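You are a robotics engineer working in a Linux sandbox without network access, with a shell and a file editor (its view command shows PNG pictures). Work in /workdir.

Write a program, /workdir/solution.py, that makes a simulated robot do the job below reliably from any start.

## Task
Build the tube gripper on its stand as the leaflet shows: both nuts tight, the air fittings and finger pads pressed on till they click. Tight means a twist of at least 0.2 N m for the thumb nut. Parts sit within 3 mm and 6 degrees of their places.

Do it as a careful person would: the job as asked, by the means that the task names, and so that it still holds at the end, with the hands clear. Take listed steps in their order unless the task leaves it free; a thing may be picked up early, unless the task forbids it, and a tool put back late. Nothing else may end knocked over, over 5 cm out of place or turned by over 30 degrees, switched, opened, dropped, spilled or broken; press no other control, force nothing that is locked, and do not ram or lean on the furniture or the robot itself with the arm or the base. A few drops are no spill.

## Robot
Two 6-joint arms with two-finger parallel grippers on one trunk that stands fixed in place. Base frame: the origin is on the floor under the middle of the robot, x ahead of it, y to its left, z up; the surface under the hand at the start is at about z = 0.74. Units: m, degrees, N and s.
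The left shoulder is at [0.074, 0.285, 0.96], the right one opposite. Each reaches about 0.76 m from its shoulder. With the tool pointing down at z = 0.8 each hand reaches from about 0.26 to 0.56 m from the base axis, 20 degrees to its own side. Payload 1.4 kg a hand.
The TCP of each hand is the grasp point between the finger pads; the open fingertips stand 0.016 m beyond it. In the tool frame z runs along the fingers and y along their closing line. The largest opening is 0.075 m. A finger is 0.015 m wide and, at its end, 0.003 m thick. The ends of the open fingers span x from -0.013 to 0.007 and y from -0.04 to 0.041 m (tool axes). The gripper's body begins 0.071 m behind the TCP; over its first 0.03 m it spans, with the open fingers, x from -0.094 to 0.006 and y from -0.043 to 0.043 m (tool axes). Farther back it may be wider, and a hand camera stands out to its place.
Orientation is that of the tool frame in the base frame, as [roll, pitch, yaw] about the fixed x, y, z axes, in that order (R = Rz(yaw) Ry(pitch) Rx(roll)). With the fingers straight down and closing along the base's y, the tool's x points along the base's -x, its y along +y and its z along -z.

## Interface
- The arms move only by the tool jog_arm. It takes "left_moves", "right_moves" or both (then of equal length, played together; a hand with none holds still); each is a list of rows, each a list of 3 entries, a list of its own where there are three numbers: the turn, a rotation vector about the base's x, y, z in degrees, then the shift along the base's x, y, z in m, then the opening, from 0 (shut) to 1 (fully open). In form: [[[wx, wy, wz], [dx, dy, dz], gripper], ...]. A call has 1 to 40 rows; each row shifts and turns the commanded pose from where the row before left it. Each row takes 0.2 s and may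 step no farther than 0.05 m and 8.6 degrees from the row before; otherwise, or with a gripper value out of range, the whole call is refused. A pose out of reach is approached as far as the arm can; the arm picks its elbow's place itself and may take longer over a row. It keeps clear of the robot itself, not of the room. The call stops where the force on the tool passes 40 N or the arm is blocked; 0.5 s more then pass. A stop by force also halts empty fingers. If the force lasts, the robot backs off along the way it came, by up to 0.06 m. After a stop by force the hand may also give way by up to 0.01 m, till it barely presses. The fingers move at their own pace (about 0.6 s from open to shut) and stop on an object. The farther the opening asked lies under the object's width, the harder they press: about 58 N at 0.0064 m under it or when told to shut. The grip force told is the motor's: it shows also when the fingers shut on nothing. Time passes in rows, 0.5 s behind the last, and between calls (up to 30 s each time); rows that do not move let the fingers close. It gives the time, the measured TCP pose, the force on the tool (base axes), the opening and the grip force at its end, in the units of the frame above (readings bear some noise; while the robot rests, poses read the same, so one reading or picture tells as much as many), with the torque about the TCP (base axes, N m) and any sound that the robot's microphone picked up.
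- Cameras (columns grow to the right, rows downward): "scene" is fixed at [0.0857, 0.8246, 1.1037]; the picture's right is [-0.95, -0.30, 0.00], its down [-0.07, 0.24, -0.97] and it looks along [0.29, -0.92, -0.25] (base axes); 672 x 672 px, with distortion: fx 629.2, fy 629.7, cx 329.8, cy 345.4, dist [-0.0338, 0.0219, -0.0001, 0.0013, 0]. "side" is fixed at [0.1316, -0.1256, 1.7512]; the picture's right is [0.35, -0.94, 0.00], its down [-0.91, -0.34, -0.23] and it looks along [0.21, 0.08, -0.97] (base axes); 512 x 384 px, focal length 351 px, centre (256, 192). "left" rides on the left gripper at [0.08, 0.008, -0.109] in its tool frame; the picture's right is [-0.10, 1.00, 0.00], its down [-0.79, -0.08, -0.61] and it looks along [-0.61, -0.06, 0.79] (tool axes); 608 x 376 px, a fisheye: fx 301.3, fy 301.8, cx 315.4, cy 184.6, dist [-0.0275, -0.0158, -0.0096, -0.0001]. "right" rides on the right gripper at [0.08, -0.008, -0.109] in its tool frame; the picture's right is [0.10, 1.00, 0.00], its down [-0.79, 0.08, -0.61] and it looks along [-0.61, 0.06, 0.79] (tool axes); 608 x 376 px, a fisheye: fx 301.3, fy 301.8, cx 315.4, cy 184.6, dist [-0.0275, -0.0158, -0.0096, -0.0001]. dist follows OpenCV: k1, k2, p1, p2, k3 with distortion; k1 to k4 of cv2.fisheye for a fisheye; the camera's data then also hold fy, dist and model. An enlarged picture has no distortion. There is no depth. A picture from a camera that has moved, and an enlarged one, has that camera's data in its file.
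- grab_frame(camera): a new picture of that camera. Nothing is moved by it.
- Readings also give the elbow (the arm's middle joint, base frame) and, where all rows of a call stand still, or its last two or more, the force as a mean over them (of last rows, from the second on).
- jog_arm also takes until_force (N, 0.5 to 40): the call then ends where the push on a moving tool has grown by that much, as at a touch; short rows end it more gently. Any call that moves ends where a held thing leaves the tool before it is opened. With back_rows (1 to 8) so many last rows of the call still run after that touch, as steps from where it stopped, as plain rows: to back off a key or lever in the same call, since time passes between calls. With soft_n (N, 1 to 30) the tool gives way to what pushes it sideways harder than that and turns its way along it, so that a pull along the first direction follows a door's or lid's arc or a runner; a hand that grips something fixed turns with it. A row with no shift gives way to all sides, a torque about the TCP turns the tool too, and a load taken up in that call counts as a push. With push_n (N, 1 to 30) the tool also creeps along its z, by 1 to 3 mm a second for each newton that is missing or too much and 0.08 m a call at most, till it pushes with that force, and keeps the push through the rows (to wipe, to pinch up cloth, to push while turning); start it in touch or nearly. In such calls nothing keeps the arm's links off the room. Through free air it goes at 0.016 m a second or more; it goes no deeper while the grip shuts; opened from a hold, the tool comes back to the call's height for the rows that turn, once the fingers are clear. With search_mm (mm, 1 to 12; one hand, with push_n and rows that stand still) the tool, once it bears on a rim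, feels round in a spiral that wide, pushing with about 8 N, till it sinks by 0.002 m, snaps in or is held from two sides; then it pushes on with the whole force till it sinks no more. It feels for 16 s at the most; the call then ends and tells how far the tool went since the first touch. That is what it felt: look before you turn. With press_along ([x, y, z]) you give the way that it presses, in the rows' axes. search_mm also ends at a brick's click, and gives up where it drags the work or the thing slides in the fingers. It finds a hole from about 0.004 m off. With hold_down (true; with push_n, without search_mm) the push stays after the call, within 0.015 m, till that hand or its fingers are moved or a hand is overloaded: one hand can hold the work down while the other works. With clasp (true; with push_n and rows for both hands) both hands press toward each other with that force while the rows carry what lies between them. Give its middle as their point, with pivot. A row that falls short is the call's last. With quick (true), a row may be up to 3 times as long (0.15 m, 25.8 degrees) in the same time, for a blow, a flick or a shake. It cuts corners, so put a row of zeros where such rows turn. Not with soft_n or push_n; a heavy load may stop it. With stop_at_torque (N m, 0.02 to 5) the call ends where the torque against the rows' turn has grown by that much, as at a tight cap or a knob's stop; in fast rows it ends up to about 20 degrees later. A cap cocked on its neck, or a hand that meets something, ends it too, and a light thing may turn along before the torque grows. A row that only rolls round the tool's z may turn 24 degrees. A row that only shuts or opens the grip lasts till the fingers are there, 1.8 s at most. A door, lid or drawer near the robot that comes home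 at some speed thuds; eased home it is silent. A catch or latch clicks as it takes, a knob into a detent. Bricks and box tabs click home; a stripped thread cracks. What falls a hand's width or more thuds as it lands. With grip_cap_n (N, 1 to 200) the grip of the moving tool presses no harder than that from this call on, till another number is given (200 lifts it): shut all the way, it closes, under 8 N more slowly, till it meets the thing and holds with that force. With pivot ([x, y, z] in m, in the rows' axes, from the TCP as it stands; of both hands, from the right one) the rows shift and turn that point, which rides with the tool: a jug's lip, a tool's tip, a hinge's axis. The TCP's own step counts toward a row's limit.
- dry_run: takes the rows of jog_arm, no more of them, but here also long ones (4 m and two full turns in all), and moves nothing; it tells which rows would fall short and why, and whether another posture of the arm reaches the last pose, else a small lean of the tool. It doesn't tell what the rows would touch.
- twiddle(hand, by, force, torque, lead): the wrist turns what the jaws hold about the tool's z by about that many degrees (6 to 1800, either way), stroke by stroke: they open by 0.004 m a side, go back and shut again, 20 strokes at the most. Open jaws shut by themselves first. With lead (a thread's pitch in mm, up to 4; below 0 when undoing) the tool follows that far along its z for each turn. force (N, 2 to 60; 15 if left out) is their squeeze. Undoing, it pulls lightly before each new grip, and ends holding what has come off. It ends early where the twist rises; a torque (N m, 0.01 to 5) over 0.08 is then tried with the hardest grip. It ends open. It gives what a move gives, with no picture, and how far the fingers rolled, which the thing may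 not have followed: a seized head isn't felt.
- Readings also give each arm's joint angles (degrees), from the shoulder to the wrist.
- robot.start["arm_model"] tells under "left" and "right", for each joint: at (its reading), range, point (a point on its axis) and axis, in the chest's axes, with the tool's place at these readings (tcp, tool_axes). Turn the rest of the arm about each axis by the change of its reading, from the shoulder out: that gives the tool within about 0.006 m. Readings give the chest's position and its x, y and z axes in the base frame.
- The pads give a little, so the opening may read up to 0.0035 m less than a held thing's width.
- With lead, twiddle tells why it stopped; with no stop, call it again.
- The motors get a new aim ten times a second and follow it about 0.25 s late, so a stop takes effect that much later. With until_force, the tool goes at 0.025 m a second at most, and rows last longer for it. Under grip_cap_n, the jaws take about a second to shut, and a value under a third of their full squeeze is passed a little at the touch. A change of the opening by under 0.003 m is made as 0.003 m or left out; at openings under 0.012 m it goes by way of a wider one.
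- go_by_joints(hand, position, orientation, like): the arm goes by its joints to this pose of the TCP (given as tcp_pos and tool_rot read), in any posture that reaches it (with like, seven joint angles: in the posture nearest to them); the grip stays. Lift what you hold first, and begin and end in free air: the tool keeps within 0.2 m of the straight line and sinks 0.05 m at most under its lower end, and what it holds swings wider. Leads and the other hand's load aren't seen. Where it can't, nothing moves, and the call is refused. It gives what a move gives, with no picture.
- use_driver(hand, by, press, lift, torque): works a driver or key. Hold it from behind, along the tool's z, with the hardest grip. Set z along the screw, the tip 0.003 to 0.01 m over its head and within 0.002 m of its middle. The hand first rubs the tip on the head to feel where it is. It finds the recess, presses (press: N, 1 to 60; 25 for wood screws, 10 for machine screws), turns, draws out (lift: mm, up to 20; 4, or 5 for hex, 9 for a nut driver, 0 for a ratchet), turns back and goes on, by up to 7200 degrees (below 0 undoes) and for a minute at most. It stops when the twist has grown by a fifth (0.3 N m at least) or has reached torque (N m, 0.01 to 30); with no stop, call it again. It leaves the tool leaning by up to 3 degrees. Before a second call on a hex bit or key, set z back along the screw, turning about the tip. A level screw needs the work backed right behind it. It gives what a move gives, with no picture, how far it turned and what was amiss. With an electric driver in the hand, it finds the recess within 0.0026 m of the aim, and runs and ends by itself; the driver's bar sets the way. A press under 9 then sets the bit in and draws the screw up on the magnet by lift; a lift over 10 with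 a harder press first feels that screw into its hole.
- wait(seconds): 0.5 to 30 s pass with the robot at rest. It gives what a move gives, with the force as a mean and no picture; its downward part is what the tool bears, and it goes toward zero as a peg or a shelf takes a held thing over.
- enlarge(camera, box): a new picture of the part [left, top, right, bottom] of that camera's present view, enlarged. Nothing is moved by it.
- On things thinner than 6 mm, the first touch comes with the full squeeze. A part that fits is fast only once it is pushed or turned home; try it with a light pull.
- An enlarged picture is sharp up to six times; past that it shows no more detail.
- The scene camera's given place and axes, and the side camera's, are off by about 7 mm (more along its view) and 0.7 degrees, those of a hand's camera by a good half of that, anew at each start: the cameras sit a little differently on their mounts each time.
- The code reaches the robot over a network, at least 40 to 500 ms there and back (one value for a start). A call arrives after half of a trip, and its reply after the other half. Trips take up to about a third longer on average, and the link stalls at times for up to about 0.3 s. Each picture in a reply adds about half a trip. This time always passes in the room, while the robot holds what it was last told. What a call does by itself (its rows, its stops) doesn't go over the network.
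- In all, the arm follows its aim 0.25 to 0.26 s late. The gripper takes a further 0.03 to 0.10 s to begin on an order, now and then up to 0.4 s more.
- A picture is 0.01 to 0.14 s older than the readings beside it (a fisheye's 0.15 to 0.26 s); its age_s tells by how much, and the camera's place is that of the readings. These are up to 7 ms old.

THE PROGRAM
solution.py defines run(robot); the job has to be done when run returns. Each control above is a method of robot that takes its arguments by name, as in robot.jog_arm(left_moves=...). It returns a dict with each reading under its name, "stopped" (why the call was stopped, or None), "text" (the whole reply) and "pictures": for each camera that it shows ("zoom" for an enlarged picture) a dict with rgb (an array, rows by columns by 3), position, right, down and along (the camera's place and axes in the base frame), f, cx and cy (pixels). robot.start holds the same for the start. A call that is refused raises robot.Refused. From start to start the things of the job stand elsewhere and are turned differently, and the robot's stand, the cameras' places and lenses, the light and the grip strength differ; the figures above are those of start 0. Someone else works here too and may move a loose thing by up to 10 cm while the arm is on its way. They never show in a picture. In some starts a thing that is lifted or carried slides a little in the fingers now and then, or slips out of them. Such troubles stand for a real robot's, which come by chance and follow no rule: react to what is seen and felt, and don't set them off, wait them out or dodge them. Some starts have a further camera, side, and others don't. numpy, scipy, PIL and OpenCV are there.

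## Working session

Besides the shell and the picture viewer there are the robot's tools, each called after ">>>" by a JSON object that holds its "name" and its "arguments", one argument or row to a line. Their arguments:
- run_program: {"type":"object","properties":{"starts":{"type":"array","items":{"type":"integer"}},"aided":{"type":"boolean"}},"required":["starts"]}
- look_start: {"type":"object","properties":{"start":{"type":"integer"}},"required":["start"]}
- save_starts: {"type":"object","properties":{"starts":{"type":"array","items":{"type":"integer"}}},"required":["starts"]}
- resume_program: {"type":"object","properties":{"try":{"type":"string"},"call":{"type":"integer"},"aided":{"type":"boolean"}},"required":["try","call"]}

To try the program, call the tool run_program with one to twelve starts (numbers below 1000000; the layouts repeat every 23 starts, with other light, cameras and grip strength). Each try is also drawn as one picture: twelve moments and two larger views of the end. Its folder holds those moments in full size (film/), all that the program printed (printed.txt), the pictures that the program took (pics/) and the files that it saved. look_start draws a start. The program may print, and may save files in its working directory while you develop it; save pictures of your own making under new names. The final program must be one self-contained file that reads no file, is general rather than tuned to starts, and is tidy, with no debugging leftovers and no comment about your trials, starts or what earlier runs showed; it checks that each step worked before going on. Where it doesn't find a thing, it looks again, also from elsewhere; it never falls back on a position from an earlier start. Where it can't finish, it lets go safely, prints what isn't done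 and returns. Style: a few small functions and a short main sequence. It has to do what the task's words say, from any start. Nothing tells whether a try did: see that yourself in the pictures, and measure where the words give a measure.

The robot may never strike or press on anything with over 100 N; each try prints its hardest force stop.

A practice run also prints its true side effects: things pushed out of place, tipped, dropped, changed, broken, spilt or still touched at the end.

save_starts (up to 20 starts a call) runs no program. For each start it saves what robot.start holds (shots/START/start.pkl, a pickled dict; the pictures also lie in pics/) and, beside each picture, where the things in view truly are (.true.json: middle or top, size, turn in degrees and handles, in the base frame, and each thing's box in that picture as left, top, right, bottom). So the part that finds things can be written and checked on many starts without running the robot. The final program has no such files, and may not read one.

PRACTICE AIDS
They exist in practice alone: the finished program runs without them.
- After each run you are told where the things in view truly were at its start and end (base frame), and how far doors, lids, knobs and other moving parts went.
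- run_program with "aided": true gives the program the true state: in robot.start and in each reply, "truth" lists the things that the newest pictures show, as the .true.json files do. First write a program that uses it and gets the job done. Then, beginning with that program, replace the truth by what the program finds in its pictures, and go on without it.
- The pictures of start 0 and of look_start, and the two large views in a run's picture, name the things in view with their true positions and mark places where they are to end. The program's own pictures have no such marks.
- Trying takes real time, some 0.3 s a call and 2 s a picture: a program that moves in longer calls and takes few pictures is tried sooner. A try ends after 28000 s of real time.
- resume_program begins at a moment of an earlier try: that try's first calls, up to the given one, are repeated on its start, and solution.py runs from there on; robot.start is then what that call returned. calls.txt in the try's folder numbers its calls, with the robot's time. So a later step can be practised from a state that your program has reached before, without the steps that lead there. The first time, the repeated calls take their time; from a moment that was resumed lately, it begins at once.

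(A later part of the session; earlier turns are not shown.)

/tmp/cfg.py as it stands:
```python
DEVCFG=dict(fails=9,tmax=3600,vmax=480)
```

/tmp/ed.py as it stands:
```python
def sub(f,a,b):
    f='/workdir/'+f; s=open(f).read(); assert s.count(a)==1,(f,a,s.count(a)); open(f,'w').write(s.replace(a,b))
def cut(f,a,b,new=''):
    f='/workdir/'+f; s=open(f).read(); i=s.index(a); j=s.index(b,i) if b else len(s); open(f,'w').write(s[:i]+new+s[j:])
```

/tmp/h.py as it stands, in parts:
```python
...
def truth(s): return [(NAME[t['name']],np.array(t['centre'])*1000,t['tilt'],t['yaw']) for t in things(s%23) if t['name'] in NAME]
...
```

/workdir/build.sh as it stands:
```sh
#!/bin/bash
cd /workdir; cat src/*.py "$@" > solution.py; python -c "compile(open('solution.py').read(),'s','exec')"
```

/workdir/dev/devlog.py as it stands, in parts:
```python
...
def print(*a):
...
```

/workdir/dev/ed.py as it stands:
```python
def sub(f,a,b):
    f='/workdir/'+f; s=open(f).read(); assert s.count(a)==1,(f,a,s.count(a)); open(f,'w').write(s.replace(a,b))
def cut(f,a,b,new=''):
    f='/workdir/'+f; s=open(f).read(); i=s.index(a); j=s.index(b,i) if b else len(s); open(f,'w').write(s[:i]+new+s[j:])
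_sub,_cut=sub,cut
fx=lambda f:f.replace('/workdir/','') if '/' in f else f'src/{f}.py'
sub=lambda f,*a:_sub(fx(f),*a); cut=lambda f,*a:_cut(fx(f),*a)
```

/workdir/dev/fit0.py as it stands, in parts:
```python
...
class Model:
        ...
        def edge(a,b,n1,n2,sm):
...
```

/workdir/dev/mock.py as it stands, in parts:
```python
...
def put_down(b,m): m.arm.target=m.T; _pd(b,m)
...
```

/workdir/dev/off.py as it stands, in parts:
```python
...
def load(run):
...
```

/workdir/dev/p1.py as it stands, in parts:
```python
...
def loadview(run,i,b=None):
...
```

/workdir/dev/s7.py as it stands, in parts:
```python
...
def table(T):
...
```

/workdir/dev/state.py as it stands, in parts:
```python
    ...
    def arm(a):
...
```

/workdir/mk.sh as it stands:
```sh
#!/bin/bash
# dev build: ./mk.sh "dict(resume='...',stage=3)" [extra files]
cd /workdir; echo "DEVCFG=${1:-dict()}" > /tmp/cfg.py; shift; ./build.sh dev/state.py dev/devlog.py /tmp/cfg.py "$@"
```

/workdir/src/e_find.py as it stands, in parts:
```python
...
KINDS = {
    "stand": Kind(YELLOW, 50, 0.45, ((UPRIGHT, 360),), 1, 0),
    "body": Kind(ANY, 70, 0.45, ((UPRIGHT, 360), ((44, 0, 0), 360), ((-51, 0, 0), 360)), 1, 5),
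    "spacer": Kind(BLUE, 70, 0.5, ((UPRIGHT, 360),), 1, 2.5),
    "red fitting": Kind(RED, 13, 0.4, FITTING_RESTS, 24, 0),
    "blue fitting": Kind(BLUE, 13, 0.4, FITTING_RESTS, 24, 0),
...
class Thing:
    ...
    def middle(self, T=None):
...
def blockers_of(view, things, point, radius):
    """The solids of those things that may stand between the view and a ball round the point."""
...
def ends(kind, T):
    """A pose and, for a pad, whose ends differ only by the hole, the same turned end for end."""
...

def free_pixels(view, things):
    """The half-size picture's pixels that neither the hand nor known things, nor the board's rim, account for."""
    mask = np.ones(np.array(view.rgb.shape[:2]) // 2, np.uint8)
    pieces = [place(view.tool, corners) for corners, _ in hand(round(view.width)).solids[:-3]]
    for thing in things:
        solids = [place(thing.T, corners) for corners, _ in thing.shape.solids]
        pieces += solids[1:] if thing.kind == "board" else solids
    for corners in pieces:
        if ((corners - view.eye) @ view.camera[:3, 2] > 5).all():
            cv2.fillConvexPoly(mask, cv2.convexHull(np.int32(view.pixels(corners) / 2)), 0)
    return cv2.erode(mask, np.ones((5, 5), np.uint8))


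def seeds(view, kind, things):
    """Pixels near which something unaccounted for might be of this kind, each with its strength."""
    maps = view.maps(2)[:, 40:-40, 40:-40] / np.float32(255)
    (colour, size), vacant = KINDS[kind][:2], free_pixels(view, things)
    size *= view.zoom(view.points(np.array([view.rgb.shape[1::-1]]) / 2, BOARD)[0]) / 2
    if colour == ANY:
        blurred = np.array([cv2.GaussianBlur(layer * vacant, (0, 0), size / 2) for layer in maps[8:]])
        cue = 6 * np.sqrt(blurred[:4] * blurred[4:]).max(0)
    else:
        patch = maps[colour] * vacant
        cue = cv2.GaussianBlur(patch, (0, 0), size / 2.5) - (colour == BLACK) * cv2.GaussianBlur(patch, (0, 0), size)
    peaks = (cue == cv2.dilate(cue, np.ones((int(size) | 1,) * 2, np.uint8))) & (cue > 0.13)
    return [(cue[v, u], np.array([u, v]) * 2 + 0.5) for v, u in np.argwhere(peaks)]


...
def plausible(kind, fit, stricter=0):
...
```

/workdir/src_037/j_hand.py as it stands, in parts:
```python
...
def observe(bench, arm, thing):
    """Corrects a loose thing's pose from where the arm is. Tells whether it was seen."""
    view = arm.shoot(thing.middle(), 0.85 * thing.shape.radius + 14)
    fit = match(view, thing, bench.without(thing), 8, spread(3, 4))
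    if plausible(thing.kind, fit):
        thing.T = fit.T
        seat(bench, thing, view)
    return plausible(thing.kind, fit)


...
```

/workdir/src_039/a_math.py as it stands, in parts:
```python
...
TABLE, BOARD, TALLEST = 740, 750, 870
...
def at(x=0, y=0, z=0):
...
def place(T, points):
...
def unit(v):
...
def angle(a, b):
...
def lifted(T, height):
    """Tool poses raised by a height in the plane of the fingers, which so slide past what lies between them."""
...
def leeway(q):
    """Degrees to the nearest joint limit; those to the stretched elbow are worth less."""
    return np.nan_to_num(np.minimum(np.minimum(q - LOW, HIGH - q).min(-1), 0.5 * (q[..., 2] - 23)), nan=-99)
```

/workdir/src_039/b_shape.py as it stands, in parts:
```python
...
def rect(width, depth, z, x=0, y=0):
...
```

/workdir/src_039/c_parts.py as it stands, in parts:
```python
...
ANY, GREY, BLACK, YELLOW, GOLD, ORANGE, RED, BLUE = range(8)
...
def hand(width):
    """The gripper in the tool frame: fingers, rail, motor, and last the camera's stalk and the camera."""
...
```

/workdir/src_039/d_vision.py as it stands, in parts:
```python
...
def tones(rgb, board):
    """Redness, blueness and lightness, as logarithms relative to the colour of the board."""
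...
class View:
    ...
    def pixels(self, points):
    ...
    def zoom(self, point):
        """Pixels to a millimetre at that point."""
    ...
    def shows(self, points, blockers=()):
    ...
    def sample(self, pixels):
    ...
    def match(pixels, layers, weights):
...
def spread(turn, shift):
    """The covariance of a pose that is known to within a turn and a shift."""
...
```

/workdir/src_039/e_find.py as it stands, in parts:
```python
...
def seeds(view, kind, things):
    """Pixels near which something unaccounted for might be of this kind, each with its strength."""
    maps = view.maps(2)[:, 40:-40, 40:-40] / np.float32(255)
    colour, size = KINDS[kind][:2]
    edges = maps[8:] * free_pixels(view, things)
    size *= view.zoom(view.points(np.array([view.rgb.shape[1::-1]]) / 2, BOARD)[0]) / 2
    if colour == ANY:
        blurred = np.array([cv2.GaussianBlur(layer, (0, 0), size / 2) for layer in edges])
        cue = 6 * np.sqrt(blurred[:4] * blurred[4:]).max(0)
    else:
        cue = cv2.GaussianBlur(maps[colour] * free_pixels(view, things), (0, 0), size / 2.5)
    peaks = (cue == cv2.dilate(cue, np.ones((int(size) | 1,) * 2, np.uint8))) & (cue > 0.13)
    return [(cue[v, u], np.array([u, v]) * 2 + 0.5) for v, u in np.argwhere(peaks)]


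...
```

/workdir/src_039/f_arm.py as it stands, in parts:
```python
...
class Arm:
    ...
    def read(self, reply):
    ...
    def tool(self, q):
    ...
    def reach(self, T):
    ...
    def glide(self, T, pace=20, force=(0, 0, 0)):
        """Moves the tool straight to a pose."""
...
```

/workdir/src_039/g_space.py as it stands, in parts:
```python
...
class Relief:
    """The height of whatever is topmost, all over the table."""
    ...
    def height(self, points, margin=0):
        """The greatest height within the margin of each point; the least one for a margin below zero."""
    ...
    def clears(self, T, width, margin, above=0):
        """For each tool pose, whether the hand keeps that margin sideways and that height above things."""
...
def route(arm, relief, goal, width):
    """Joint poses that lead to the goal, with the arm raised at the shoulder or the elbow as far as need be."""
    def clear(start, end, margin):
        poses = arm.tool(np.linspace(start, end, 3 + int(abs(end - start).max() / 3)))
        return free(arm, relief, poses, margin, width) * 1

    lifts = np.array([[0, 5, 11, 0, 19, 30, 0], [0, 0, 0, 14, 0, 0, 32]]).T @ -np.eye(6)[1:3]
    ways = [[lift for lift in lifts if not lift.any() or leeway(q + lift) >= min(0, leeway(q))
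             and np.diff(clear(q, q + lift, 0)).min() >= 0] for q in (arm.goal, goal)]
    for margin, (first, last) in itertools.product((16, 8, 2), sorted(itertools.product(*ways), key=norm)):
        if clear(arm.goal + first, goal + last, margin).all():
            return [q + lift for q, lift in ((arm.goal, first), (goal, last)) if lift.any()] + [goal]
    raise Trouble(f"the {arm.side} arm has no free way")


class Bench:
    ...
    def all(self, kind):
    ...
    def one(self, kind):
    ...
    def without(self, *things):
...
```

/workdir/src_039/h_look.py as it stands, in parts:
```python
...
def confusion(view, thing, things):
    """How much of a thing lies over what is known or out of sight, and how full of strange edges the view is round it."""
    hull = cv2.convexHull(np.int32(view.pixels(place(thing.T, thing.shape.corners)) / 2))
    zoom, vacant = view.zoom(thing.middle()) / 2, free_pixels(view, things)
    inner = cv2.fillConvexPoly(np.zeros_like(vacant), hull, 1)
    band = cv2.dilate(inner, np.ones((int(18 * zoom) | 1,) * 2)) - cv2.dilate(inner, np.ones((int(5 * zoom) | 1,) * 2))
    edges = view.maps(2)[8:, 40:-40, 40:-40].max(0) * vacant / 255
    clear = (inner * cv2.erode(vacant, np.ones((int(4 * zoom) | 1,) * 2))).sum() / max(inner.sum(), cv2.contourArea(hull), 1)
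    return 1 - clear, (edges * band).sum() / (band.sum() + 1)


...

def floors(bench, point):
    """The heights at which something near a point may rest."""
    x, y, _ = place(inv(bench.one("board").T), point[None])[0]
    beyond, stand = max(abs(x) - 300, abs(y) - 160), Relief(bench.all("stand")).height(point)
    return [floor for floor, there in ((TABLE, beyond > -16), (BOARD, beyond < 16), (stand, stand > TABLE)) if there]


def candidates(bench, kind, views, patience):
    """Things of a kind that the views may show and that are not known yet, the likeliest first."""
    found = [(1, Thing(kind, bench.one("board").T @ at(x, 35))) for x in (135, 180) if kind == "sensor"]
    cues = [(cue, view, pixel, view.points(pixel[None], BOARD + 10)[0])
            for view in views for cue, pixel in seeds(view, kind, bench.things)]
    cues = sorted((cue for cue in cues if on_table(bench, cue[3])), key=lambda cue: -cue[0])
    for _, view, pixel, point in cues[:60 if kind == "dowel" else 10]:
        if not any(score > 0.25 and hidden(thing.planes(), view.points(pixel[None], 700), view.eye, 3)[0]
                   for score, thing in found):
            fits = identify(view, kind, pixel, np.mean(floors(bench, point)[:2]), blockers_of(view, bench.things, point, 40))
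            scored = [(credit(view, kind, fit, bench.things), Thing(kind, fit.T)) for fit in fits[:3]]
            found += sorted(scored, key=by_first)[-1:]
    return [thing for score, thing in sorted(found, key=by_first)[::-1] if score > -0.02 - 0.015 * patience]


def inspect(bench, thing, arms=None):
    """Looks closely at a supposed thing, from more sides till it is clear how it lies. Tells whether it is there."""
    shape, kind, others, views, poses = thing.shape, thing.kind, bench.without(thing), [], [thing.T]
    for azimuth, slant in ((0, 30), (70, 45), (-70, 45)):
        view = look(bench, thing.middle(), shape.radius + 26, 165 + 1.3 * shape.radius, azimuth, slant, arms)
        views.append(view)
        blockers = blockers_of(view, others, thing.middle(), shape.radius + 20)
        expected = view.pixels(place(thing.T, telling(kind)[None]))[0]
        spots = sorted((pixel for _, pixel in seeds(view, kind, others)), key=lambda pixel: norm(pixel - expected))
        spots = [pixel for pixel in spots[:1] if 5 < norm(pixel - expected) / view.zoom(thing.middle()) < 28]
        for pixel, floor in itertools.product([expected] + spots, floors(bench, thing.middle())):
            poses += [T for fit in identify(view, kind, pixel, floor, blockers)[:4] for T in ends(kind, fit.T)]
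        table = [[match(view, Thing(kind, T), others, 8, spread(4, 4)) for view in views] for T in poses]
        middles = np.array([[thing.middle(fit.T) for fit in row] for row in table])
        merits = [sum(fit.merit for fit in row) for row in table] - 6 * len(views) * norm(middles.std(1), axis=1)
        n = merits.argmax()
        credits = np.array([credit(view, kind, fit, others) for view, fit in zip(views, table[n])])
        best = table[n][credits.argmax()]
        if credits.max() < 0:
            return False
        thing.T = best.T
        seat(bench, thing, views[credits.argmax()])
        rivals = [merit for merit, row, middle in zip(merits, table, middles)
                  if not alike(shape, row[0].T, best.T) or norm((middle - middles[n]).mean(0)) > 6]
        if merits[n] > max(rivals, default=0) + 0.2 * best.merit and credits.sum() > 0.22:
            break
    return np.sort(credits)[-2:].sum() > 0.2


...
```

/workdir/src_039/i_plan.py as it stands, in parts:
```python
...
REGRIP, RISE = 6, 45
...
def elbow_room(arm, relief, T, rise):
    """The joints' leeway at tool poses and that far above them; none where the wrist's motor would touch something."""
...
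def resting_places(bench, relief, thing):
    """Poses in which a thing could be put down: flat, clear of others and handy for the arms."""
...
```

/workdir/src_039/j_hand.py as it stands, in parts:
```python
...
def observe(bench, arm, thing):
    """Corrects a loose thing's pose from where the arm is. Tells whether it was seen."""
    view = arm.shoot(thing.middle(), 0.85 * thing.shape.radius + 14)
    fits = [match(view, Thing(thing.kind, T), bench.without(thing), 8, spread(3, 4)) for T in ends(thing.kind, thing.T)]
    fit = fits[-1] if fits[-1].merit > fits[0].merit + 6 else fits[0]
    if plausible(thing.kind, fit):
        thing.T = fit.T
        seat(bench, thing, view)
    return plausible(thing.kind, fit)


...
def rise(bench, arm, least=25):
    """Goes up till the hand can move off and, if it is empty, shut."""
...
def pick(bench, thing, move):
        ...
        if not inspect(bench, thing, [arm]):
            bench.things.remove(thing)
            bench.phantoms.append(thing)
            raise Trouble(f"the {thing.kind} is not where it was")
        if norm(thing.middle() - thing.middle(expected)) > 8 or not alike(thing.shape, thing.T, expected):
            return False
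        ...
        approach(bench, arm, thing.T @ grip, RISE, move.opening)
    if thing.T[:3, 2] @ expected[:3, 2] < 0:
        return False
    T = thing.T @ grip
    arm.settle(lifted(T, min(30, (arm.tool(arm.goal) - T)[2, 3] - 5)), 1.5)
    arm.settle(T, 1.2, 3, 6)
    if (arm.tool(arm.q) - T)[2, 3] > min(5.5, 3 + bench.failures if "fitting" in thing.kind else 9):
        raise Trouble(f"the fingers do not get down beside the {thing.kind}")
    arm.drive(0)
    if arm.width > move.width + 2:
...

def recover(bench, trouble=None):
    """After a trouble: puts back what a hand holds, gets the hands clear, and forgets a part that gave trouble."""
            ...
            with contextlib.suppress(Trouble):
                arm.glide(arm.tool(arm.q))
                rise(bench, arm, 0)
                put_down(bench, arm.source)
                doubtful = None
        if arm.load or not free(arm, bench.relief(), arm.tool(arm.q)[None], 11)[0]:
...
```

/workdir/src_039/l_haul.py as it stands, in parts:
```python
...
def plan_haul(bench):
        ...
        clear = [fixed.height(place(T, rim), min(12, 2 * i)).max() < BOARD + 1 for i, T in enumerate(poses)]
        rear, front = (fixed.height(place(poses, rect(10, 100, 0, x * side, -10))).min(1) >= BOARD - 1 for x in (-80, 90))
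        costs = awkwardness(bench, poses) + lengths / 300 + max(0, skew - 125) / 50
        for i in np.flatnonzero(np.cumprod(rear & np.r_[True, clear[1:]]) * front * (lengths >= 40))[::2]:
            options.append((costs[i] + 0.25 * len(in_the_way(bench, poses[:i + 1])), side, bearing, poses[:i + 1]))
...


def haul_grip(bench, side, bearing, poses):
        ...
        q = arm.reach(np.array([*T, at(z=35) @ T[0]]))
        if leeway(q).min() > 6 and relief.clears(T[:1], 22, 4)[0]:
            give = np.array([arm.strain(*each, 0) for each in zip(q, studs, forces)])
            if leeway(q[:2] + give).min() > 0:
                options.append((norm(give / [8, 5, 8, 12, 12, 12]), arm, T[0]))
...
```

View /tmp/m.png

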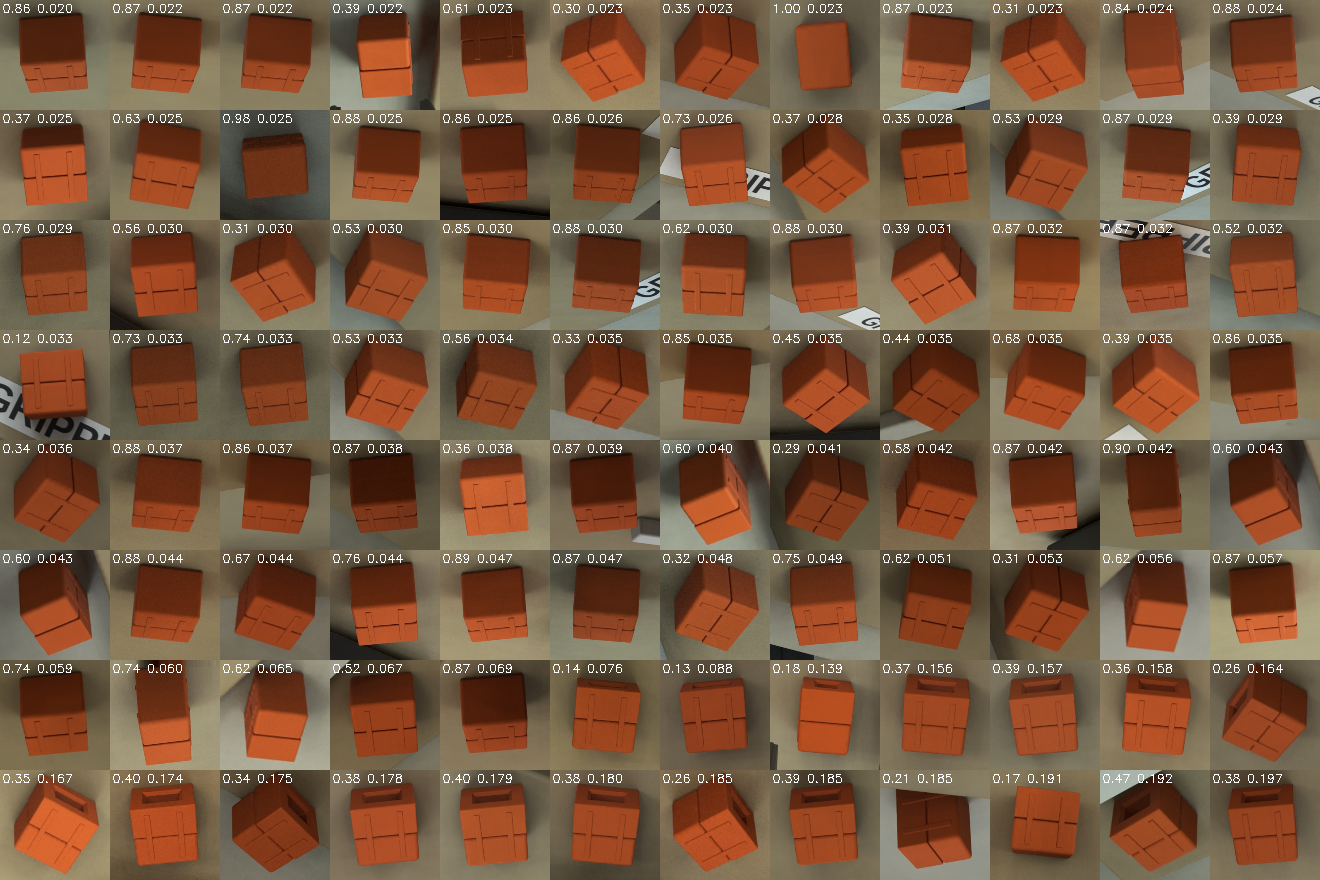

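```bash
cd /workdir; grep -v 'set_aside\|- pick\|- insert\|fit stand\|push \[\|hold ' runs/039_start33/log.txt | grep -E 'dowel|blue|!!' | cut -c1-190 | head -60; python - <<E
exec(open('/workdir/dev/h.py').read())
print([(k[:4],c.round().tolist(),round(t)) for k,c,t,y in truth(33) if k in('dowel','blue fitting')])
E
```

```text
[116 196s c49] inspect blue fitting True v 36 [451.8  -1.6 759.9] moved 20.0 tilt 90.0 sup 0.65 col 0.80 credit 0.25
[150 264s c67] inspect dowel True v 47 [320.  187.8 767.4] moved 2.4 tilt 0.0 sup 0.81 col 1.00 credit 0.61
[154 272s c68] inspect dowel True v 48 [ 385.3 -124.   745. ] moved 3.3 tilt 89.0 sup 0.76 col 1.00 credit 0.49
[200 350s c81] CHECK step 0 dowel 200
[200 350s c86] plan dowel [320. 188. 767.] left skew [-0.  0.  0.] w 8 open 24.0 24.0 tilt 0.0 0.0 q [-19.  28. 119.  37.  -1. -24.] [-15.  48.  79.  56.  -1.  92.] final
[203 361s c86]    obs dowel v 60 sup 0.80 col 1.00 turn [-0.1  0.1  0.4] shift [-1.6 -0.9  0.7]
[237 400s c87] sighted dowel [ 0.1 -0.1 -0.   0.2 -0.1  0.6]
[237 400s c87] DONE dowel failures 0 50s
[237 400s c87] CHECK step 1 dowel 237
[237 400s c90] plan dowel [ 385. -124.  745.] left skew [-0. -0.  0.] w 8 open 20.5 24.0 tilt 44.0 45.0 q [-44.  53.  89.  10.  32.  42.] [-56.  43. 119.  17. -46.  93.] ('stage', array([380
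[240 408s c90]    obs dowel v 66 sup 0.24 col 1.00 turn [-0. -0.  0.] shift [0. 0. 0.]
[243 413s c90] inspect dowel False v 67 [ 385.3 -124.   745. ] moved 0.0 tilt 89.0 sup 0.45 col 1.00 credit -0.09
[243 413s c90] !! Trying again: the dowel is not where it was
[253 433s c95] inspect dowel False v 70 [293.  -29.4 763.5] moved 0.0 tilt 1.0 sup 0.14 col 1.00 credit -0.41
[256 437s c95] inspect dowel True v 71 [ 383.3 -124.2  749.3] moved 6.3 tilt 80.0 sup 0.67 col 1.00 credit 0.40
[256 437s c99] plan dowel [ 383. -124.  749.] left skew [-0. -0. -0.] w 8 open 24.0 24.0 tilt 36.0 45.0 q [-46.  56.  77.  25.  25.  38.] [-56.  43. 119.  16. -46.  94.] ('stage', array([380
[260 451s c99]    obs dowel v 72 sup 0.31 col 1.00 turn [-0. -0. -0.] shift [0. 0. 0.]
[263 455s c99] inspect dowel False v 73 [ 383.3 -124.2  749.3] moved 0.0 tilt 80.0 sup 0.51 col 1.00 credit -0.04
[263 455s c99] !! Trying again: the dowel is not where it was
[273 474s c103] inspect dowel False v 76 [291.1 -30.3 762.7] moved 0.0 tilt 1.0 sup 0.16 col 1.00 credit -0.39
[310 524s c111] inspect dowel False v 88 [248.2 226.2 750.6] moved 0.0 tilt 91.0 sup 0.28 col 1.00 credit -1.02
[314 532s c111] inspect dowel True v 89 [ 383.9 -124.7  748.8] moved 16.1 tilt 81.0 sup 0.74 col 1.00 credit 0.47
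[314 532s c114] plan dowel [ 384. -125.  749.] left skew [-0. -0.  0.] w 8 open 24.0 24.0 tilt 36.0 45.0 q [-46.  57.  76.  26.  27.  38.] [-68.  69.  63.  72. -41.  57.] ('stage', array([33
[318 546s c115]    obs dowel v 90 sup 0.29 col 1.00 turn [-0. -0.  0.] shift [0. 0. 0.]
[321 550s c115] inspect dowel False v 91 [ 383.9 -124.7  748.8] moved 0.0 tilt 81.0 sup 0.51 col 1.00 credit -0.04
[321 550s c115] !! Trying again: the dowel is not where it was
[354 606s c122] inspect dowel False v 101 [ 556.4 -117.4  738.7] moved 0.0 tilt 89.0 sup 0.55 col 1.00 credit -0.42
[382 644s c127] inspect dowel False v 110 [293.7 -16.  747.5] moved 0.0 tilt 90.0 sup 0.67 col 1.00 credit -0.03
[413 691s c133] inspect dowel True v 120 [ 386.7 -124.9  745.7] moved 14.4 tilt 90.0 sup 0.63 col 1.00 credit 0.30
[413 691s c136] plan dowel [ 387. -125.  746.] left skew [-0. -0. -0.] w 8 open 20.5 24.0 tilt 45.0 45.0 q [-44.  53.  90.   6.  30.  37.] [-68.  69.  63.  72. -41.  57.] ('stage', array([33
[417 706s c136]    obs dowel v 121 sup 0.21 col 1.00 turn [-0. -0. -0.] shift [0. 0. 0.]
[423 714s c137] inspect dowel True v 123 [ 386.4 -125.6  747.7] moved 2.2 tilt 93.0 sup 0.58 col 1.00 credit 0.08
[442 740s c145] plan dowel [337. -15. 772.] left skew [-0. -0.  0.] w 8 open 24.0 24.0 tilt 0.0 0.0 q [-44.  50.  77.  56.  -1. -45.] [-13.  52.  71.  60.  -2. -86.] final
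[445 753s c145]    obs dowel v 126 sup 0.83 col 1.00 turn [ 0.6  1.1 -1.1] shift [-0.  -0.6 -3.1]
[476 789s c146] sighted dowel [ 0.2 -0.1  0.  -0.3 -0.1  0.7]
[476 789s c146] DONE dowel failures 3 388s
[700 1296s c162] !! Trying again: a pose is beyond the left arm's reach
[837 1480s c177] CHECK step 9 blue fitting 837
[837 1480s c181] plan blue fitting [452.  -2. 760.] right skew [-0. -0. -0.] w 13.7 open 31.2 29.7 tilt 30.0 0.0 q [ 52.  55.  79.  28.  25. -39.] [ 38.  54.  75.  50.   1. -25.] ('stage', a
[841 1494s c181]    obs blue fitting v 185 sup 0.71 col 0.81 turn [0.3 0.2 0.4] shift [ 0.8 -1.7 -0.5]
[850 1505s c181] !! Trying again: the fingers missed the blue fitting
[882 1551s c184] inspect blue fitting True v 195 [457.3  -5.3 759. ] moved 6.8 tilt 91.0 sup 0.71 col 0.78 credit 0.23
[882 1551s c187] plan blue fitting [457.  -5. 759.] left skew [-0.  0.  5.] w 15.0 open 33.0 31.0 tilt 32.0 0.0 q [-49.  52.  87.  19. -22.  49.] [-34.  51.  82.  51.  -1.  -5.] ('stage', ar
[886 1567s c187]    obs blue fitting v 196 sup 0.70 col 0.83 turn [0.5 2.5 0.5] shift [0.7 1.5 0.8]
[895 1577s c187] !! Trying again: the fingers missed the blue fitting
[901 1584s c188] inspect blue fitting True v 198 [439.5  -0.5 760.4] moved 4.3 tilt 92.0 sup 0.82 col 0.85 credit 0.42
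[901 1584s c192] plan blue fitting [439.  -0. 760.] left skew [-0.  0.  0.] w 13.7 open 24.7 29.7 tilt 17.0 75.0 q [-36.  58.  65.  57.  15.  75.] [-45.  46. 118.   7. -76. 102.] final
[904 1593s c192]    obs blue fitting v 199 sup 0.66 col 0.82 turn [-0.4  1.9  1.1] shift [0.2 1.9 0.6]
[935 1635s c195] sighted blue fitting [ 0.5  0.7  0.1 -0.4 -0.1  0.1]
[935 1635s c195] DONE blue fitting failures 2 155s
[1192 2065s c297] !! Trying again: the pad does not go in
[1258 2348s c464] !! Trying again: the pad does not come into a suitable grip
[1301 2421s c480] !! The gripper is built.
[('dowe', [312.0, 191.0, 766.0], 0), ('dowe', [384.0, -117.0, 744.0], 90), ('blue', [447.0, 6.0, 757.0], 91)]
```

```bash
cd /workdir; rm -f /tmp/m.png; cd runs/039_start33/s; python /workdir/dev/mont.py 4 400 048_dowel.jpg 066_obs* 067_* 072_obs* 185_obs* 196_obs* 195_* 199_obs*; cd /workdir; python dev/raw.py 039_start33 842 850 | cut -c1-150;  python dev/raw.py 039_start33 887 895 | cut -c1-150
```

```text
842 1495.4 r 1 d [  9.7  -2.1 -15.7] o31 p [422.4  25.9 807.1] F [-3.9 -5.3  0.8] T [-0.05, 0.01, 0.0] w29.3  
843 1496.3 r 1 d [ 0.9  0.9 -0.6] o31 p [424.5  27.9 807.3] F [-3.9 -5.5 -0.8] T [0.03, -0.14, 0.04] w29.3  
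844 1498.2 r 6 d [ 16.6  -1.  -30.2] o31 p [439.6  27.2 778.8] F [-2.1 -2.4  0.9] T [-0.06, -0.01, -0.06] w29.3  
845 1499.1 r 1 d [ 0.6 -0.5 -1.8] o31 p [440.   27.  778.3] F [-2.4 -1.9  1.9] T [0.02, 0.02, 0.0] w29.3  
846 1500.0 r 1 d [ 0.3 -0.3 -1.4] o31 p [440.  27. 778.] F [-2.8 -2.5  3.4] T [0.05, 0.04, 0.0] w29.3  
847 1500.8 r 1 d [ 0.3 -0.3 -1.3] o31 p [440.1  27.  778. ] F [-3.3 -2.7  1.9] T [0.0, 0.0, -0.04] w29.6  
848 1502.1 r 1 d [0 0 0] o0 p [440.5  31.2 781.5] F [-4.  -0.8  3.7] T [-0.04, -0.05, -0.06] w0.0  
849 1503.6 r 3 d [-2.1  5.  10.8] o31 p [440.1  31.7 782.9] F [-0.1  1.1  0.3] T [-0.02, 0.01, 0.0] w30.8  
850 1504.7 r 2 d [-14.2   0.7  25.1] o31 p [428.5  33.4 803.1] F [ 2.9  2.5 -1. ] T [0.04, 0.02, 0.05] w30.8  
887 1567.9 l 1 d [  8.3   1.2 -14.4] o33 p [436.1  -3.3 802.9] F [-0.5 -0.2  1. ] T [0.09, 0.01, 0.04] w33.1  
888 1568.8 l 1 d [-0.7  1.8 -2.1] o33 p [434.6  -0.4 798.5] F [-5.   3.8  0.6] T [0.0, -0.08, -0.01] w33.1  
889 1570.7 l 6 d [ 14.2  -1.2 -30.3] o33 p [446.1   1.4 772.3] F [-5.3  3.4  2.6] T [-0.03, -0.02, 0.02] w33.1  
890 1571.6 l 1 d [ 2.  -1.9 -1.9] o33 p [446.2   1.1 772.2] F [-5.9  3.9  4.6] T [-0.03, 0.06, 0.0] w33.1  
891 1572.5 l 1 d [ 1.8 -1.6 -1.8] o33 p [446.2   1.  772.2] F [-4.7  2.7  4.9] T [-0.07, 0.1, -0.01] w33.1  
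892 1573.4 l 1 d [ 1.9 -1.6 -1.8] o33 p [446.4   0.9 772.3] F [-1.4 -2.5  4.9] T [0.08, 0.19, 0.03] w33.1  
893 1574.5 l 1 d [0 0 0] o0 p [454.8  -6.1 770.8] F [-1.2  1.7  1.9] T [0.09, 0.04, 0.11] w0.0  
894 1576.0 l 3 d [ 0.5 -1.2  9.3] o33 p [461.7 -10.3 773.5] F [ 3.  -3.8 -0.2] T [-0.01, -0.09, -0.01] w33.1  
895 1577.1 l 2 d [-12.6   0.9  25.2] o33 p [442.3  -4.3 793.2] F [-0.6  1.3 -1.1] T [-0.01, -0.08, -0.04] w33.1  
```

View /tmp/m.png

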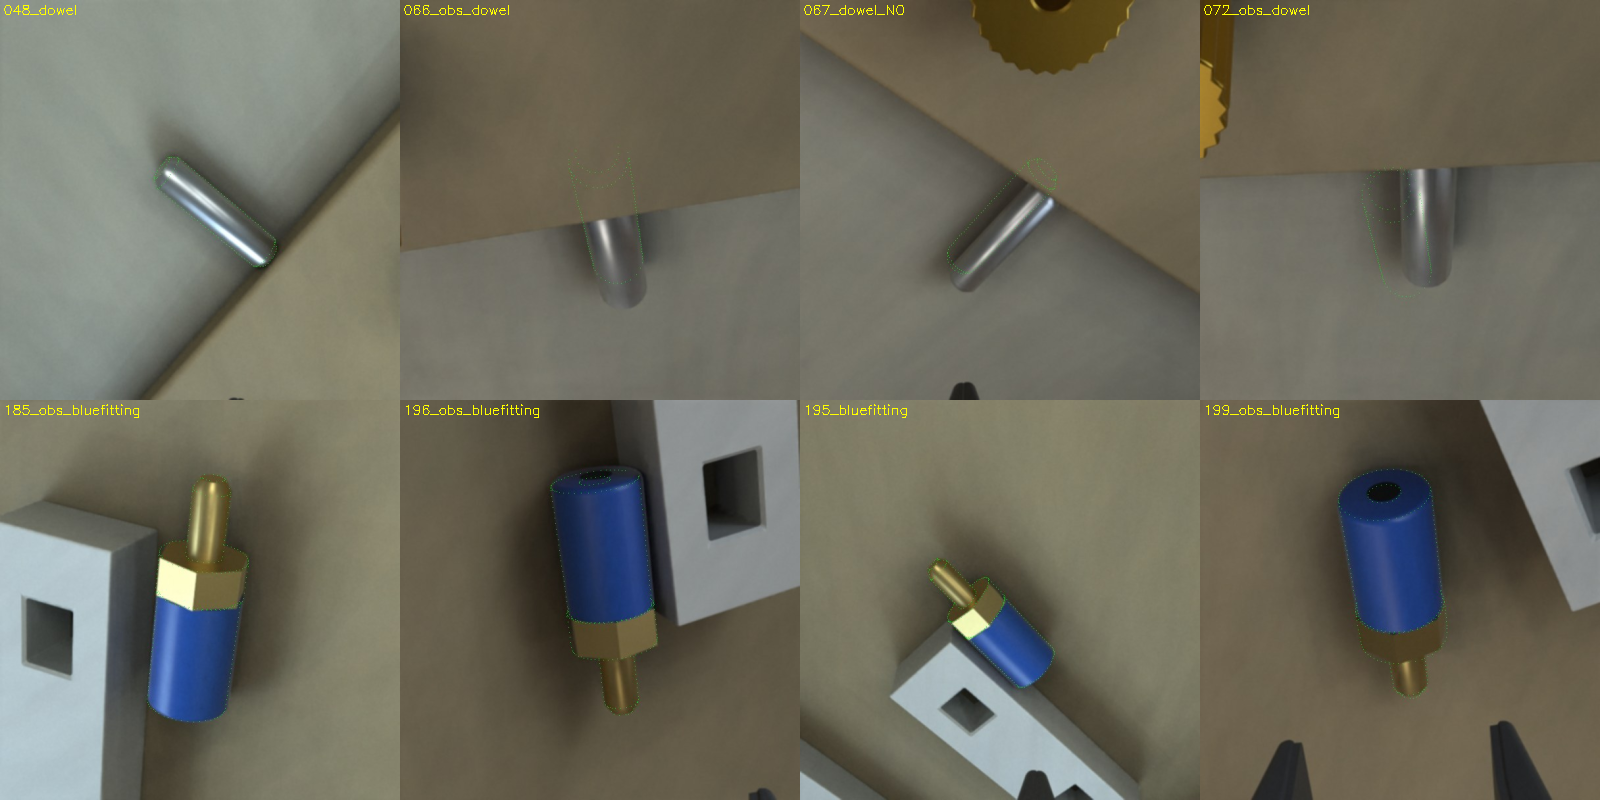

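```bash
cd /workdir; cat > /tmp/e2.py <<'E'
exec(open('/workdir/dev/ed.py').read())
# elbow leeway
sub('a_math','0.5 * (q[..., 2] - 23)','0.6 * (q[..., 2] - 33)')
sub('a_math','"""Degrees to the nearest joint limit; those to the stretched elbow are worth less."""','"""Degrees to the nearest joint limit, or to where the elbow is too straight to be steady."""')
sub('g_space','leeway(q + lift) >= min(0, leeway(q))','leeway(q + lift) >= min(-5, leeway(q))')
sub('l_haul','if leeway(q).min() > 6 and','if leeway(q).min() > 3 and')
sub('l_haul','if leeway(q[:2] + give).min() > 0:','if leeway(q[:2] + give).min() > -3:')
# haul with an overhanging rear
sub('h_look','''def floors(bench, point):
    """The heights at which something near a point may rest."""
    x, y, _ = place(inv(bench.one("board").T), point[None])[0]
    beyond, stand = max(abs(x) - 300, abs(y) - 160), Relief(bench.all("stand")).height(point)
    return [floor for floor, there in ((TABLE, beyond > -16), (BOARD, beyond < 16), (stand, stand > TABLE)) if there]
''','''def overhang(bench, points):
    """How far the outermost of some points lies beyond the board's edge."""
    return (abs(place(inv(bench.one("board").T), points)[..., :2]) - [300, 160]).max((-2, -1))


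def floors(bench, point):
    """The heights at which something near a point may rest."""
    beyond, top = overhang(bench, point[None]), Relief(bench.all("board") + bench.all("stand")).height(point, 4)
    return [floor for floor, there in ((TABLE, beyond > -16), (BOARD, beyond < 16), (top, top > BOARD + 1)) if there]
''')
sub('l_haul','rear, front = (fixed.height(place(poses, rect(10, 100, 0, x * side, -10))).min(1) >= BOARD - 1 for x in (-80, 90))',
 'rear, front = (overhang(bench, place(poses, rect(10, 100, 0, x * side, -10))) for x in (-80, 90))\n        passable = np.cumprod((rear < max(0, rear[0] + 1)) & np.r_[True, clear[1:]])')
sub('l_haul','np.flatnonzero(np.cumprod(rear & np.r_[True, clear[1:]]) * front * (lengths >= 40))','np.flatnonzero(passable * (front < 0) * (lengths >= 40))')
# cues
sub('h_look','cues[:60 if kind == "dowel" else 10]','cues[:(18 if kind == "dowel" else 3) * (3 + patience)]')
cut('e_find','def free_pixels','def seeds','''def free_pixels(view, things, colour=ANY):
    """The half-size picture's pixels that neither the hand nor known things account for, as far as a colour goes."""
    mask = np.ones(np.array(view.rgb.shape[:2]) // 2, np.uint8)
    pieces = [place(view.tool, corners) for corners, _ in hand(round(view.width)).solids[:-3]]
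    for thing in things:
        pieces += [place(thing.T, corners) for corners, own in (thing.shape.solids + thing.shape.marks)[thing.kind == "board":]
                   if colour <= BLACK or own not in (GREY, BLACK)]
    for corners in pieces:
        if ((corners - view.eye) @ view.camera[:3, 2] > 5).all():
            cv2.fillConvexPoly(mask, cv2.convexHull(np.int32(view.pixels(corners) / 2)), 0)
    return cv2.erode(mask, np.ones((5, 5), np.uint8))


''')
sub('e_find','''    (colour, size), vacant = KINDS[kind][:2], free_pixels(view, things)
''','''    colour, size = KINDS[kind][:2]
    vacant = free_pixels(view, things, colour)
''')
sub('h_look','''    zoom, vacant = view.zoom(thing.middle()) / 2, free_pixels(view, things)
''','''    zoom, vacant = view.zoom(thing.middle()) / 2, free_pixels(view, things, KINDS[thing.kind].colour)
''')
sub('h_look','.max(0) * vacant / 255','.max(0) * free_pixels(view, things) / 255')
# pad ends
sub('e_find','''def free_pixels''','''def right_way_round(view, kind, T, things):
    """Whether a view shows that a pad's hole is at the end where its pose has it: 1 if so, -1 if not, 0 if unseen."""
    if kind != "pad":
        return 1
    top = (view.eye - T[:3, 3]) @ T[:3, 2] > 10
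    face = place(T @ at(z=20 * top), np.mgrid[-5:6, -7:8, 0:1].reshape(3, -1).T)
    shown = view.shows(face, blockers_of(view, things, face.mean(0), 10)).mean() > 0.9
    if not shown or abs(unit(view.eye - face.mean(0)) @ T[:3, 2]) < 0.25:
        return 0
    hollow = tones(view.sample(view.pixels(face[None])), view.arm.board_colour)[2].std() > 0.11
    return -1 if hollow == top else 1


def free_pixels''')
sub('j_hand','''    fits = [match(view, Thing(thing.kind, T), bench.without(thing), 8, spread(3, 4)) for T in ends(thing.kind, thing.T)]
    fit = fits[-1] if fits[-1].merit > fits[0].merit + 6 else fits[0]
    if plausible(thing.kind, fit):
        thing.T = fit.T
''','''    fit = match(view, thing, bench.without(thing), 8, spread(3, 4))
    if plausible(thing.kind, fit):
        thing.T = ends(thing.kind, fit.T)[right_way_round(view, thing.kind, fit.T, bench.without(thing)) < 0]
''')
sub('h_look','''        if credits.max() < 0:
            return False
        thing.T = best.T
''','''        if credits.max() < -0.15 * (thing in bench.things):
            return False
        sense = sum(right_way_round(view, kind, fit.T, others) for view, fit in zip(views, table[n]))
        thing.T = ends(kind, best.T)[sense < 0]
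''')
sub('h_look','and credits.sum() > 0.22:','and credits.sum() > 0.22 and sense:')
# pick
sub('j_hand','''    if thing.T[:3, 2] @ expected[:3, 2] < 0:
        return False
    T = thing.T @ grip
''','''    T = thing.T @ grip
    if thing.T[:3, 2] @ expected[:3, 2] < 0 or leeway(arm.reach(lifted(T, np.array([0, RISE])))).min() < -3:
        return False
''')
sub('j_hand','> min(5.5, 3 + bench.failures if "fitting" in thing.kind else 9):','> 5.2:')
# put back
sub('j_hand','''def recover(''','''def put_back(bench, arm):
    """Puts the load down where it was taken or, if that was not on the flat, at a place that suits its grip."""
    arm.glide(arm.tool(arm.q))
    rise(bench, arm, 0)
    move, relief = arm.source, bench.relief()
    if relief.height(arm.load.middle(move.T)) > BOARD + 1:
        places = resting_places(bench, relief, arm.load)
        T = places @ inv(arm.hold)
        fine = (elbow_room(arm, relief, T, RISE) > 6) & relief.clears(T, move.release, 2)
        move = move._replace(T=places[fine][T[fine, 2, 2].argmin()]) if fine.any() else move
    put_down(bench, move)


def recover(''')
sub('j_hand','''                arm.glide(arm.tool(arm.q))
                rise(bench, arm, 0)
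                put_down(bench, arm.source)
''','''                put_back(bench, arm)
''')
E
python /tmp/e2.py; ./build.sh; (python dev/mock.py 0 1 2 3 4 5 6 7 8 9 > /tmp/mock_a.txt 2>&1 &) ; python dev/mock.py 15 10 11 12 13 14 16 17 18 19 > /tmp/mock_b.txt 2>&1; cat /tmp/mock_a.txt /tmp/mock_b.txt | cut -c1-420
```

```text
Still running in the background as job /tmp/bash_jobs.1000/e04935749dc9 (pid 12038).
```

```bash
cd /workdir; python dev/raw.py 039_start32 1484 1493 | cut -c1-190; grep -h "hardest" runs/039_start32/printed.txt; ls runs/039_start32
```

```text
1484 3247.6 l 9 d [-13.   10.8 -13.9] o36 p [432.1 335.2 807. ] F [ 2.8  0.3 -1.1] T [0.0, 0.13, 0.05] w35.9  
1487 3251.0 l 1 d [ -0.6   1.3 -12.4] o36 p [432.9 337.3 799. ] F [-0.7 -0.7  3. ] T [-0.07, 0.08, -0.03] w35.9  
1488 3252.1 l 1 d [-0.8  0.3 -1.4] o36 p [431.9 337.8 797. ] F [0.2 0.  0.5] T [-0.04, 0.06, -0.01] w35.9  
1489 3254.2 l 6 d [  0.1   0.  -30.5] o36 p [431.8 337.4 766.8] F [-0.3  0.1  1.9] T [-0.02, 0.03, 0.02] w35.9  
1490 3255.5 l 1 d [0 0 0] o0 p [433.4 340.6 771.6] F [-1.7  0.4  2.6] T [0.0, -0.05, 0.0] w18.7 stopped in row 1 (left hand): the force  
1491 3257.2 l 3 d [0. 0. 0.] o27 p [432.2 338.8 768.8] F [-0.7 -0.7  0.6] T [-0.03, 0.01, -0.02] w26.5  
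1492 3258.6 l 2 d [-0.4 -0.3 25.5] o27 p [430.2 338.  790.7] F [-0.8  0.2 -2.7] T [0.03, -0.07, -0.01] w26.5  
calls.txt
ck
film
film.png
log.pkl
log.txt
pics
printed.txt
s
solution.py
v
```

```bash
sleep 60; cat /tmp/mock_a.txt /tmp/mock_b.txt | cut -c1-420
```

```text
0 784s cpu142 awk0.6 A:red l29/30 awk0.6 |dow l15/15 |dow r0/0 |spa r15/15 |bod l15/15 |nut r29/15> l45/45 [l60° lean20] |nut r15/15 [r60° lean20] |sen r0/0> l15/15 |sen r15/15 |red r30/60 |blu r14/15> l45/45 |fin r30/30 |fin l30/30 |pad r30/60 |pad l0/0> r45/45
1 687s cpu123 awk8.0 HAULl(190,100) awk0.1 |dow l0/0 |dow l0/0 |spa l8/0 |bod l45/45 |nut l0/0 [l45° lean10] |nut l15/15 [l117° lean50] |sen l15/15 |sen l30/30 |red r29/30> l45/45 |blu r44/45> l45/45 |fin l15/15 |fin l15/15 |pad r45/30> l15/15 |pad l45/45>~ l45/45
2 707s cpu166 awk0.0 awk0.0 |dow l0/0 |dow l15/15 |spa l10/0 |bod l15/15 |nut l15/15 [l21° lean10] |nut l0/0 [l114° lean10] |sen l0/0 |sen l0/0 |red r31/60 |blu l19/30> l45/45 |fin l0/0 |fin l0/0 |pad r15/15> r45/30> l45/45 |pad l15/15> r45/30> l0/0
3 816s cpu164 awk5.6 HAULl(140,100) awk0.1 |dow r45/45 |dow l0/0 |spa l12/0> l0/0 |bod l15/15 |nut r38/60 [l120° lean50] |nut r35/30>~ l15/15 [l45° lean10] |sen l30/30 |sen l30/30 |red r5/15> l45/45 |blu r31/60 |fin l30/30 |fin l30/30 |pad l30/45>~ l15/15 |pad r30/30>~ l45/30> l15/15
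4 794s cpu133 awk20.9 A:fin r0/0 A:pad l0/0 HAULl(160,160) awk0.1 |dow l0/0 |dow r0/0 |spa l9/0 |bod l30/30> l15/15 |nut r8/15 [l48° lean10] |nut r0/0 [r54° lean0] |sen r30/30 |sen r30/30 |red r1/0> l45/45 |blu r31/60 |fin r30/60 |fin r15/15 |pad r15/15 |pad l0/0> r45/45
15 787s cpu191 awk26.1 A:bod l30/30 A:fin l0/0 A:pad l0/0 A:nut l0/0 A:blu l1/0 HAULl(160,200) awk1.1 |dow l30/30 |dow l15/15 |spa l19/0>~ l15/15 |bod l0/0 |nut l15/15 [l42° lean10] |nut l0/0 [l51° lean20] |sen r60/60 |sen r45/45 |red r14/15> l45/45 |blu l30/60 |fin l15/15 |fin l15/15 |pad l0/0> l45/45 |pad l30/45> l15/15
10 710s cpu149 awk0.0 A:pad l30/30 awk0.0 |dow l0/0 |dow l45/45> l0/0 |spa l9/0 |bod l0/0 |nut l0/0 [l78° lean10] |nut l15/15 [l84° lean0] |sen l15/15 |sen l15/15 |red r43/45> l45/45 |blu l22/75 |fin l15/15 |fin l15/15 |pad l45/45 |pad l45/30> l30/60
11 753s cpu155 awk2.5 A:red l34/30 awk2.5 |dow l15/15 |dow l45/45 |spa l10/0 |bod l67/60 |nut l45/45 [l54° lean0] |nut l15/15 [l42° lean10] |sen l30/30> l30/30 |sen r60/30> r15/75 |red l45/45 |blu r15/0>~ l45/45 |fin l15/15 |fin l30/30 |pad r45/45> l30/30 |pad r45/45> l30/60
12 701s cpu134 awk0.0 awk0.0 |dow l0/0 |dow l30/30 |spa l0/0 |bod l15/15 |nut l30/30 [l72° lean10] |nut l0/0 [l99° lean10] |sen l15/15 |sen l15/15 |red r14/15> l45/45 |blu r1/0> l45/45 |fin l15/15 |fin l15/15 |pad l45/30> l15/15 |pad r45/30> l15/15
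13 877s cpu138 awk7.9 A:spa l0/0 A:pad l15/15 A:pad r15/15 HAULl(150,160) awk0.0 |dow r30/30 |dow r0/0 |spa l15/15 |bod l52/60> l15/15 |nut r45/0> l45/45 [l84° lean0] |nut r15/15 [l60° lean10] |sen r15/15> l15/15 |sen r30/30 |red l30/0>~ l45/45 |blu r22/15>~ r45/45 |fin r30/30 |fin r30/30 |pad l30/60 |pad l45/45
```

```bash
cd /workdir; cat > /tmp/t10.py <<'E'
exec(open('/workdir/dev/h.py').read())
for run,ids in (('039_start32',(211,227,261,262,263,266,270,271)),('039_start33',(217,229,248,256))):
  for i in ids:
    v,b=loadview(run,i); t=min(b.all('pad'),key=lambda t:norm(t.middle()-v.d['point'])); fit=match(v,t,b.without(t),8,spread(3,4))
    print(run[-2:],i,right_way_round(v,'pad',fit.T,b.without(t)),end='; ')
print()
# toppled sensors in 38
run='039_start38'; txt=open(f'/workdir/runs/{run}/log.txt').read()
ids=[i for i in range(133,200) if pickle.load(open(f'/workdir/runs/{run}/v/{i}.pkl','rb'))['radius']==135][:9]; print(ids)
b=loadview(run,ids[-1])[1]; vs=[loadview(run,i,b)[0] for i in ids]; t0=time.time()
for t in candidates(b,'sensor',vs,1): print(t.middle().round(),angle(t.T[:3,2],Z).round(),floors(b,t.middle()))
print(time.time()-t0)
# put_back geometry
v,b=loadview(run,119); arm=b.arms[1]; move,relief=arm.source,b.relief(); print(relief.height(arm.load.middle(move.T)))
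places = resting_places(b, relief, arm.load); T = places @ inv(arm.hold)
fine = (elbow_room(arm, relief, T, RISE) > 6) & relief.clears(T, move.release, 2); print(len(places),fine.sum(),places[fine][T[fine, 2, 2].argmin()].round(2))
E
python /tmp/t10.py; tail -5 runs/039_start38/printed.txt | cut -c1-300
```

```text
32 211 0; 32 227 0; 32 261 -1; 32 262 1; 32 263 -1; 32 266 1; 32 270 1; 32 271 -1; 33 217 1; 33 229 0; 33 248 -1; 33 256 1; 
[135, 142, 143, 144, 145, 146, 147, 148, 149]
[ 534. -111.  772.] 0.0 [750, np.float32(765.0115)]
[535. -66. 772.] 0.0 [750, np.float32(765.0058)]
[537. -84. 768.] 91.0 [750, np.float32(765.0082)]
[ 539. -132.  760.] 91.0 [750, np.float32(765.01337)]
[ 539. -134.  755.] 85.0 [750]
[ 543. -134.  754.] 92.0 [750]
[ 539. -132.  764.] 89.0 [750, np.float32(765.0134)]
3.779297113418579
765.01105
146 4 [[  1.     0.     0.   361.82]
 [  0.     1.     0.    29.15]
 [  0.     0.     1.   749.99]
 [  0.     0.     0.     1.  ]]
DevStop too long. Done 6
```

```bash
cd /workdir; sleep 240; cat /tmp/mock_a.txt /tmp/mock_b.txt | cut -c1-400 | tail -n +6 | grep -v '^1[0-35] '; cp -r src src_040; ./mk.sh "dict(fails=9,tmax=3600,vmax=480)"
```

```text
5 748s cpu135 awk6.1 A:red l1/0 A:pad l0/0 HAULl(170,120) awk0.1 |dow l45/45 |dow l0/0 |spa l8/15> l0/0 |bod l30/30 |nut l15/15 [l51° lean0] |nut l0/0 [l57° lean10] |sen l30/30> l15/15 |sen l30/30 |red l0/0> l45/45 |blu r32/30>~ l45/45 |fin l30/30 |fin l15/15 |pad l45/45 |pad l0/0> l45/45
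14 825s cpu187 awk1.7 A:pad l30/30 awk1.7 |dow l0/0 |dow r30/30 |spa l18/15 |bod l39/39> l21/30 |nut l0/0 [l57° lean10] |nut l33/60 [r87° lean50] |sen r15/15> l30/30 |sen r45/45> r30/60 |red r19/0> l45/45 |blu r29/30> l45/45 |fin l30/30 |fin r45/45 |pad l0/0> l45/45 |pad r30/60
```

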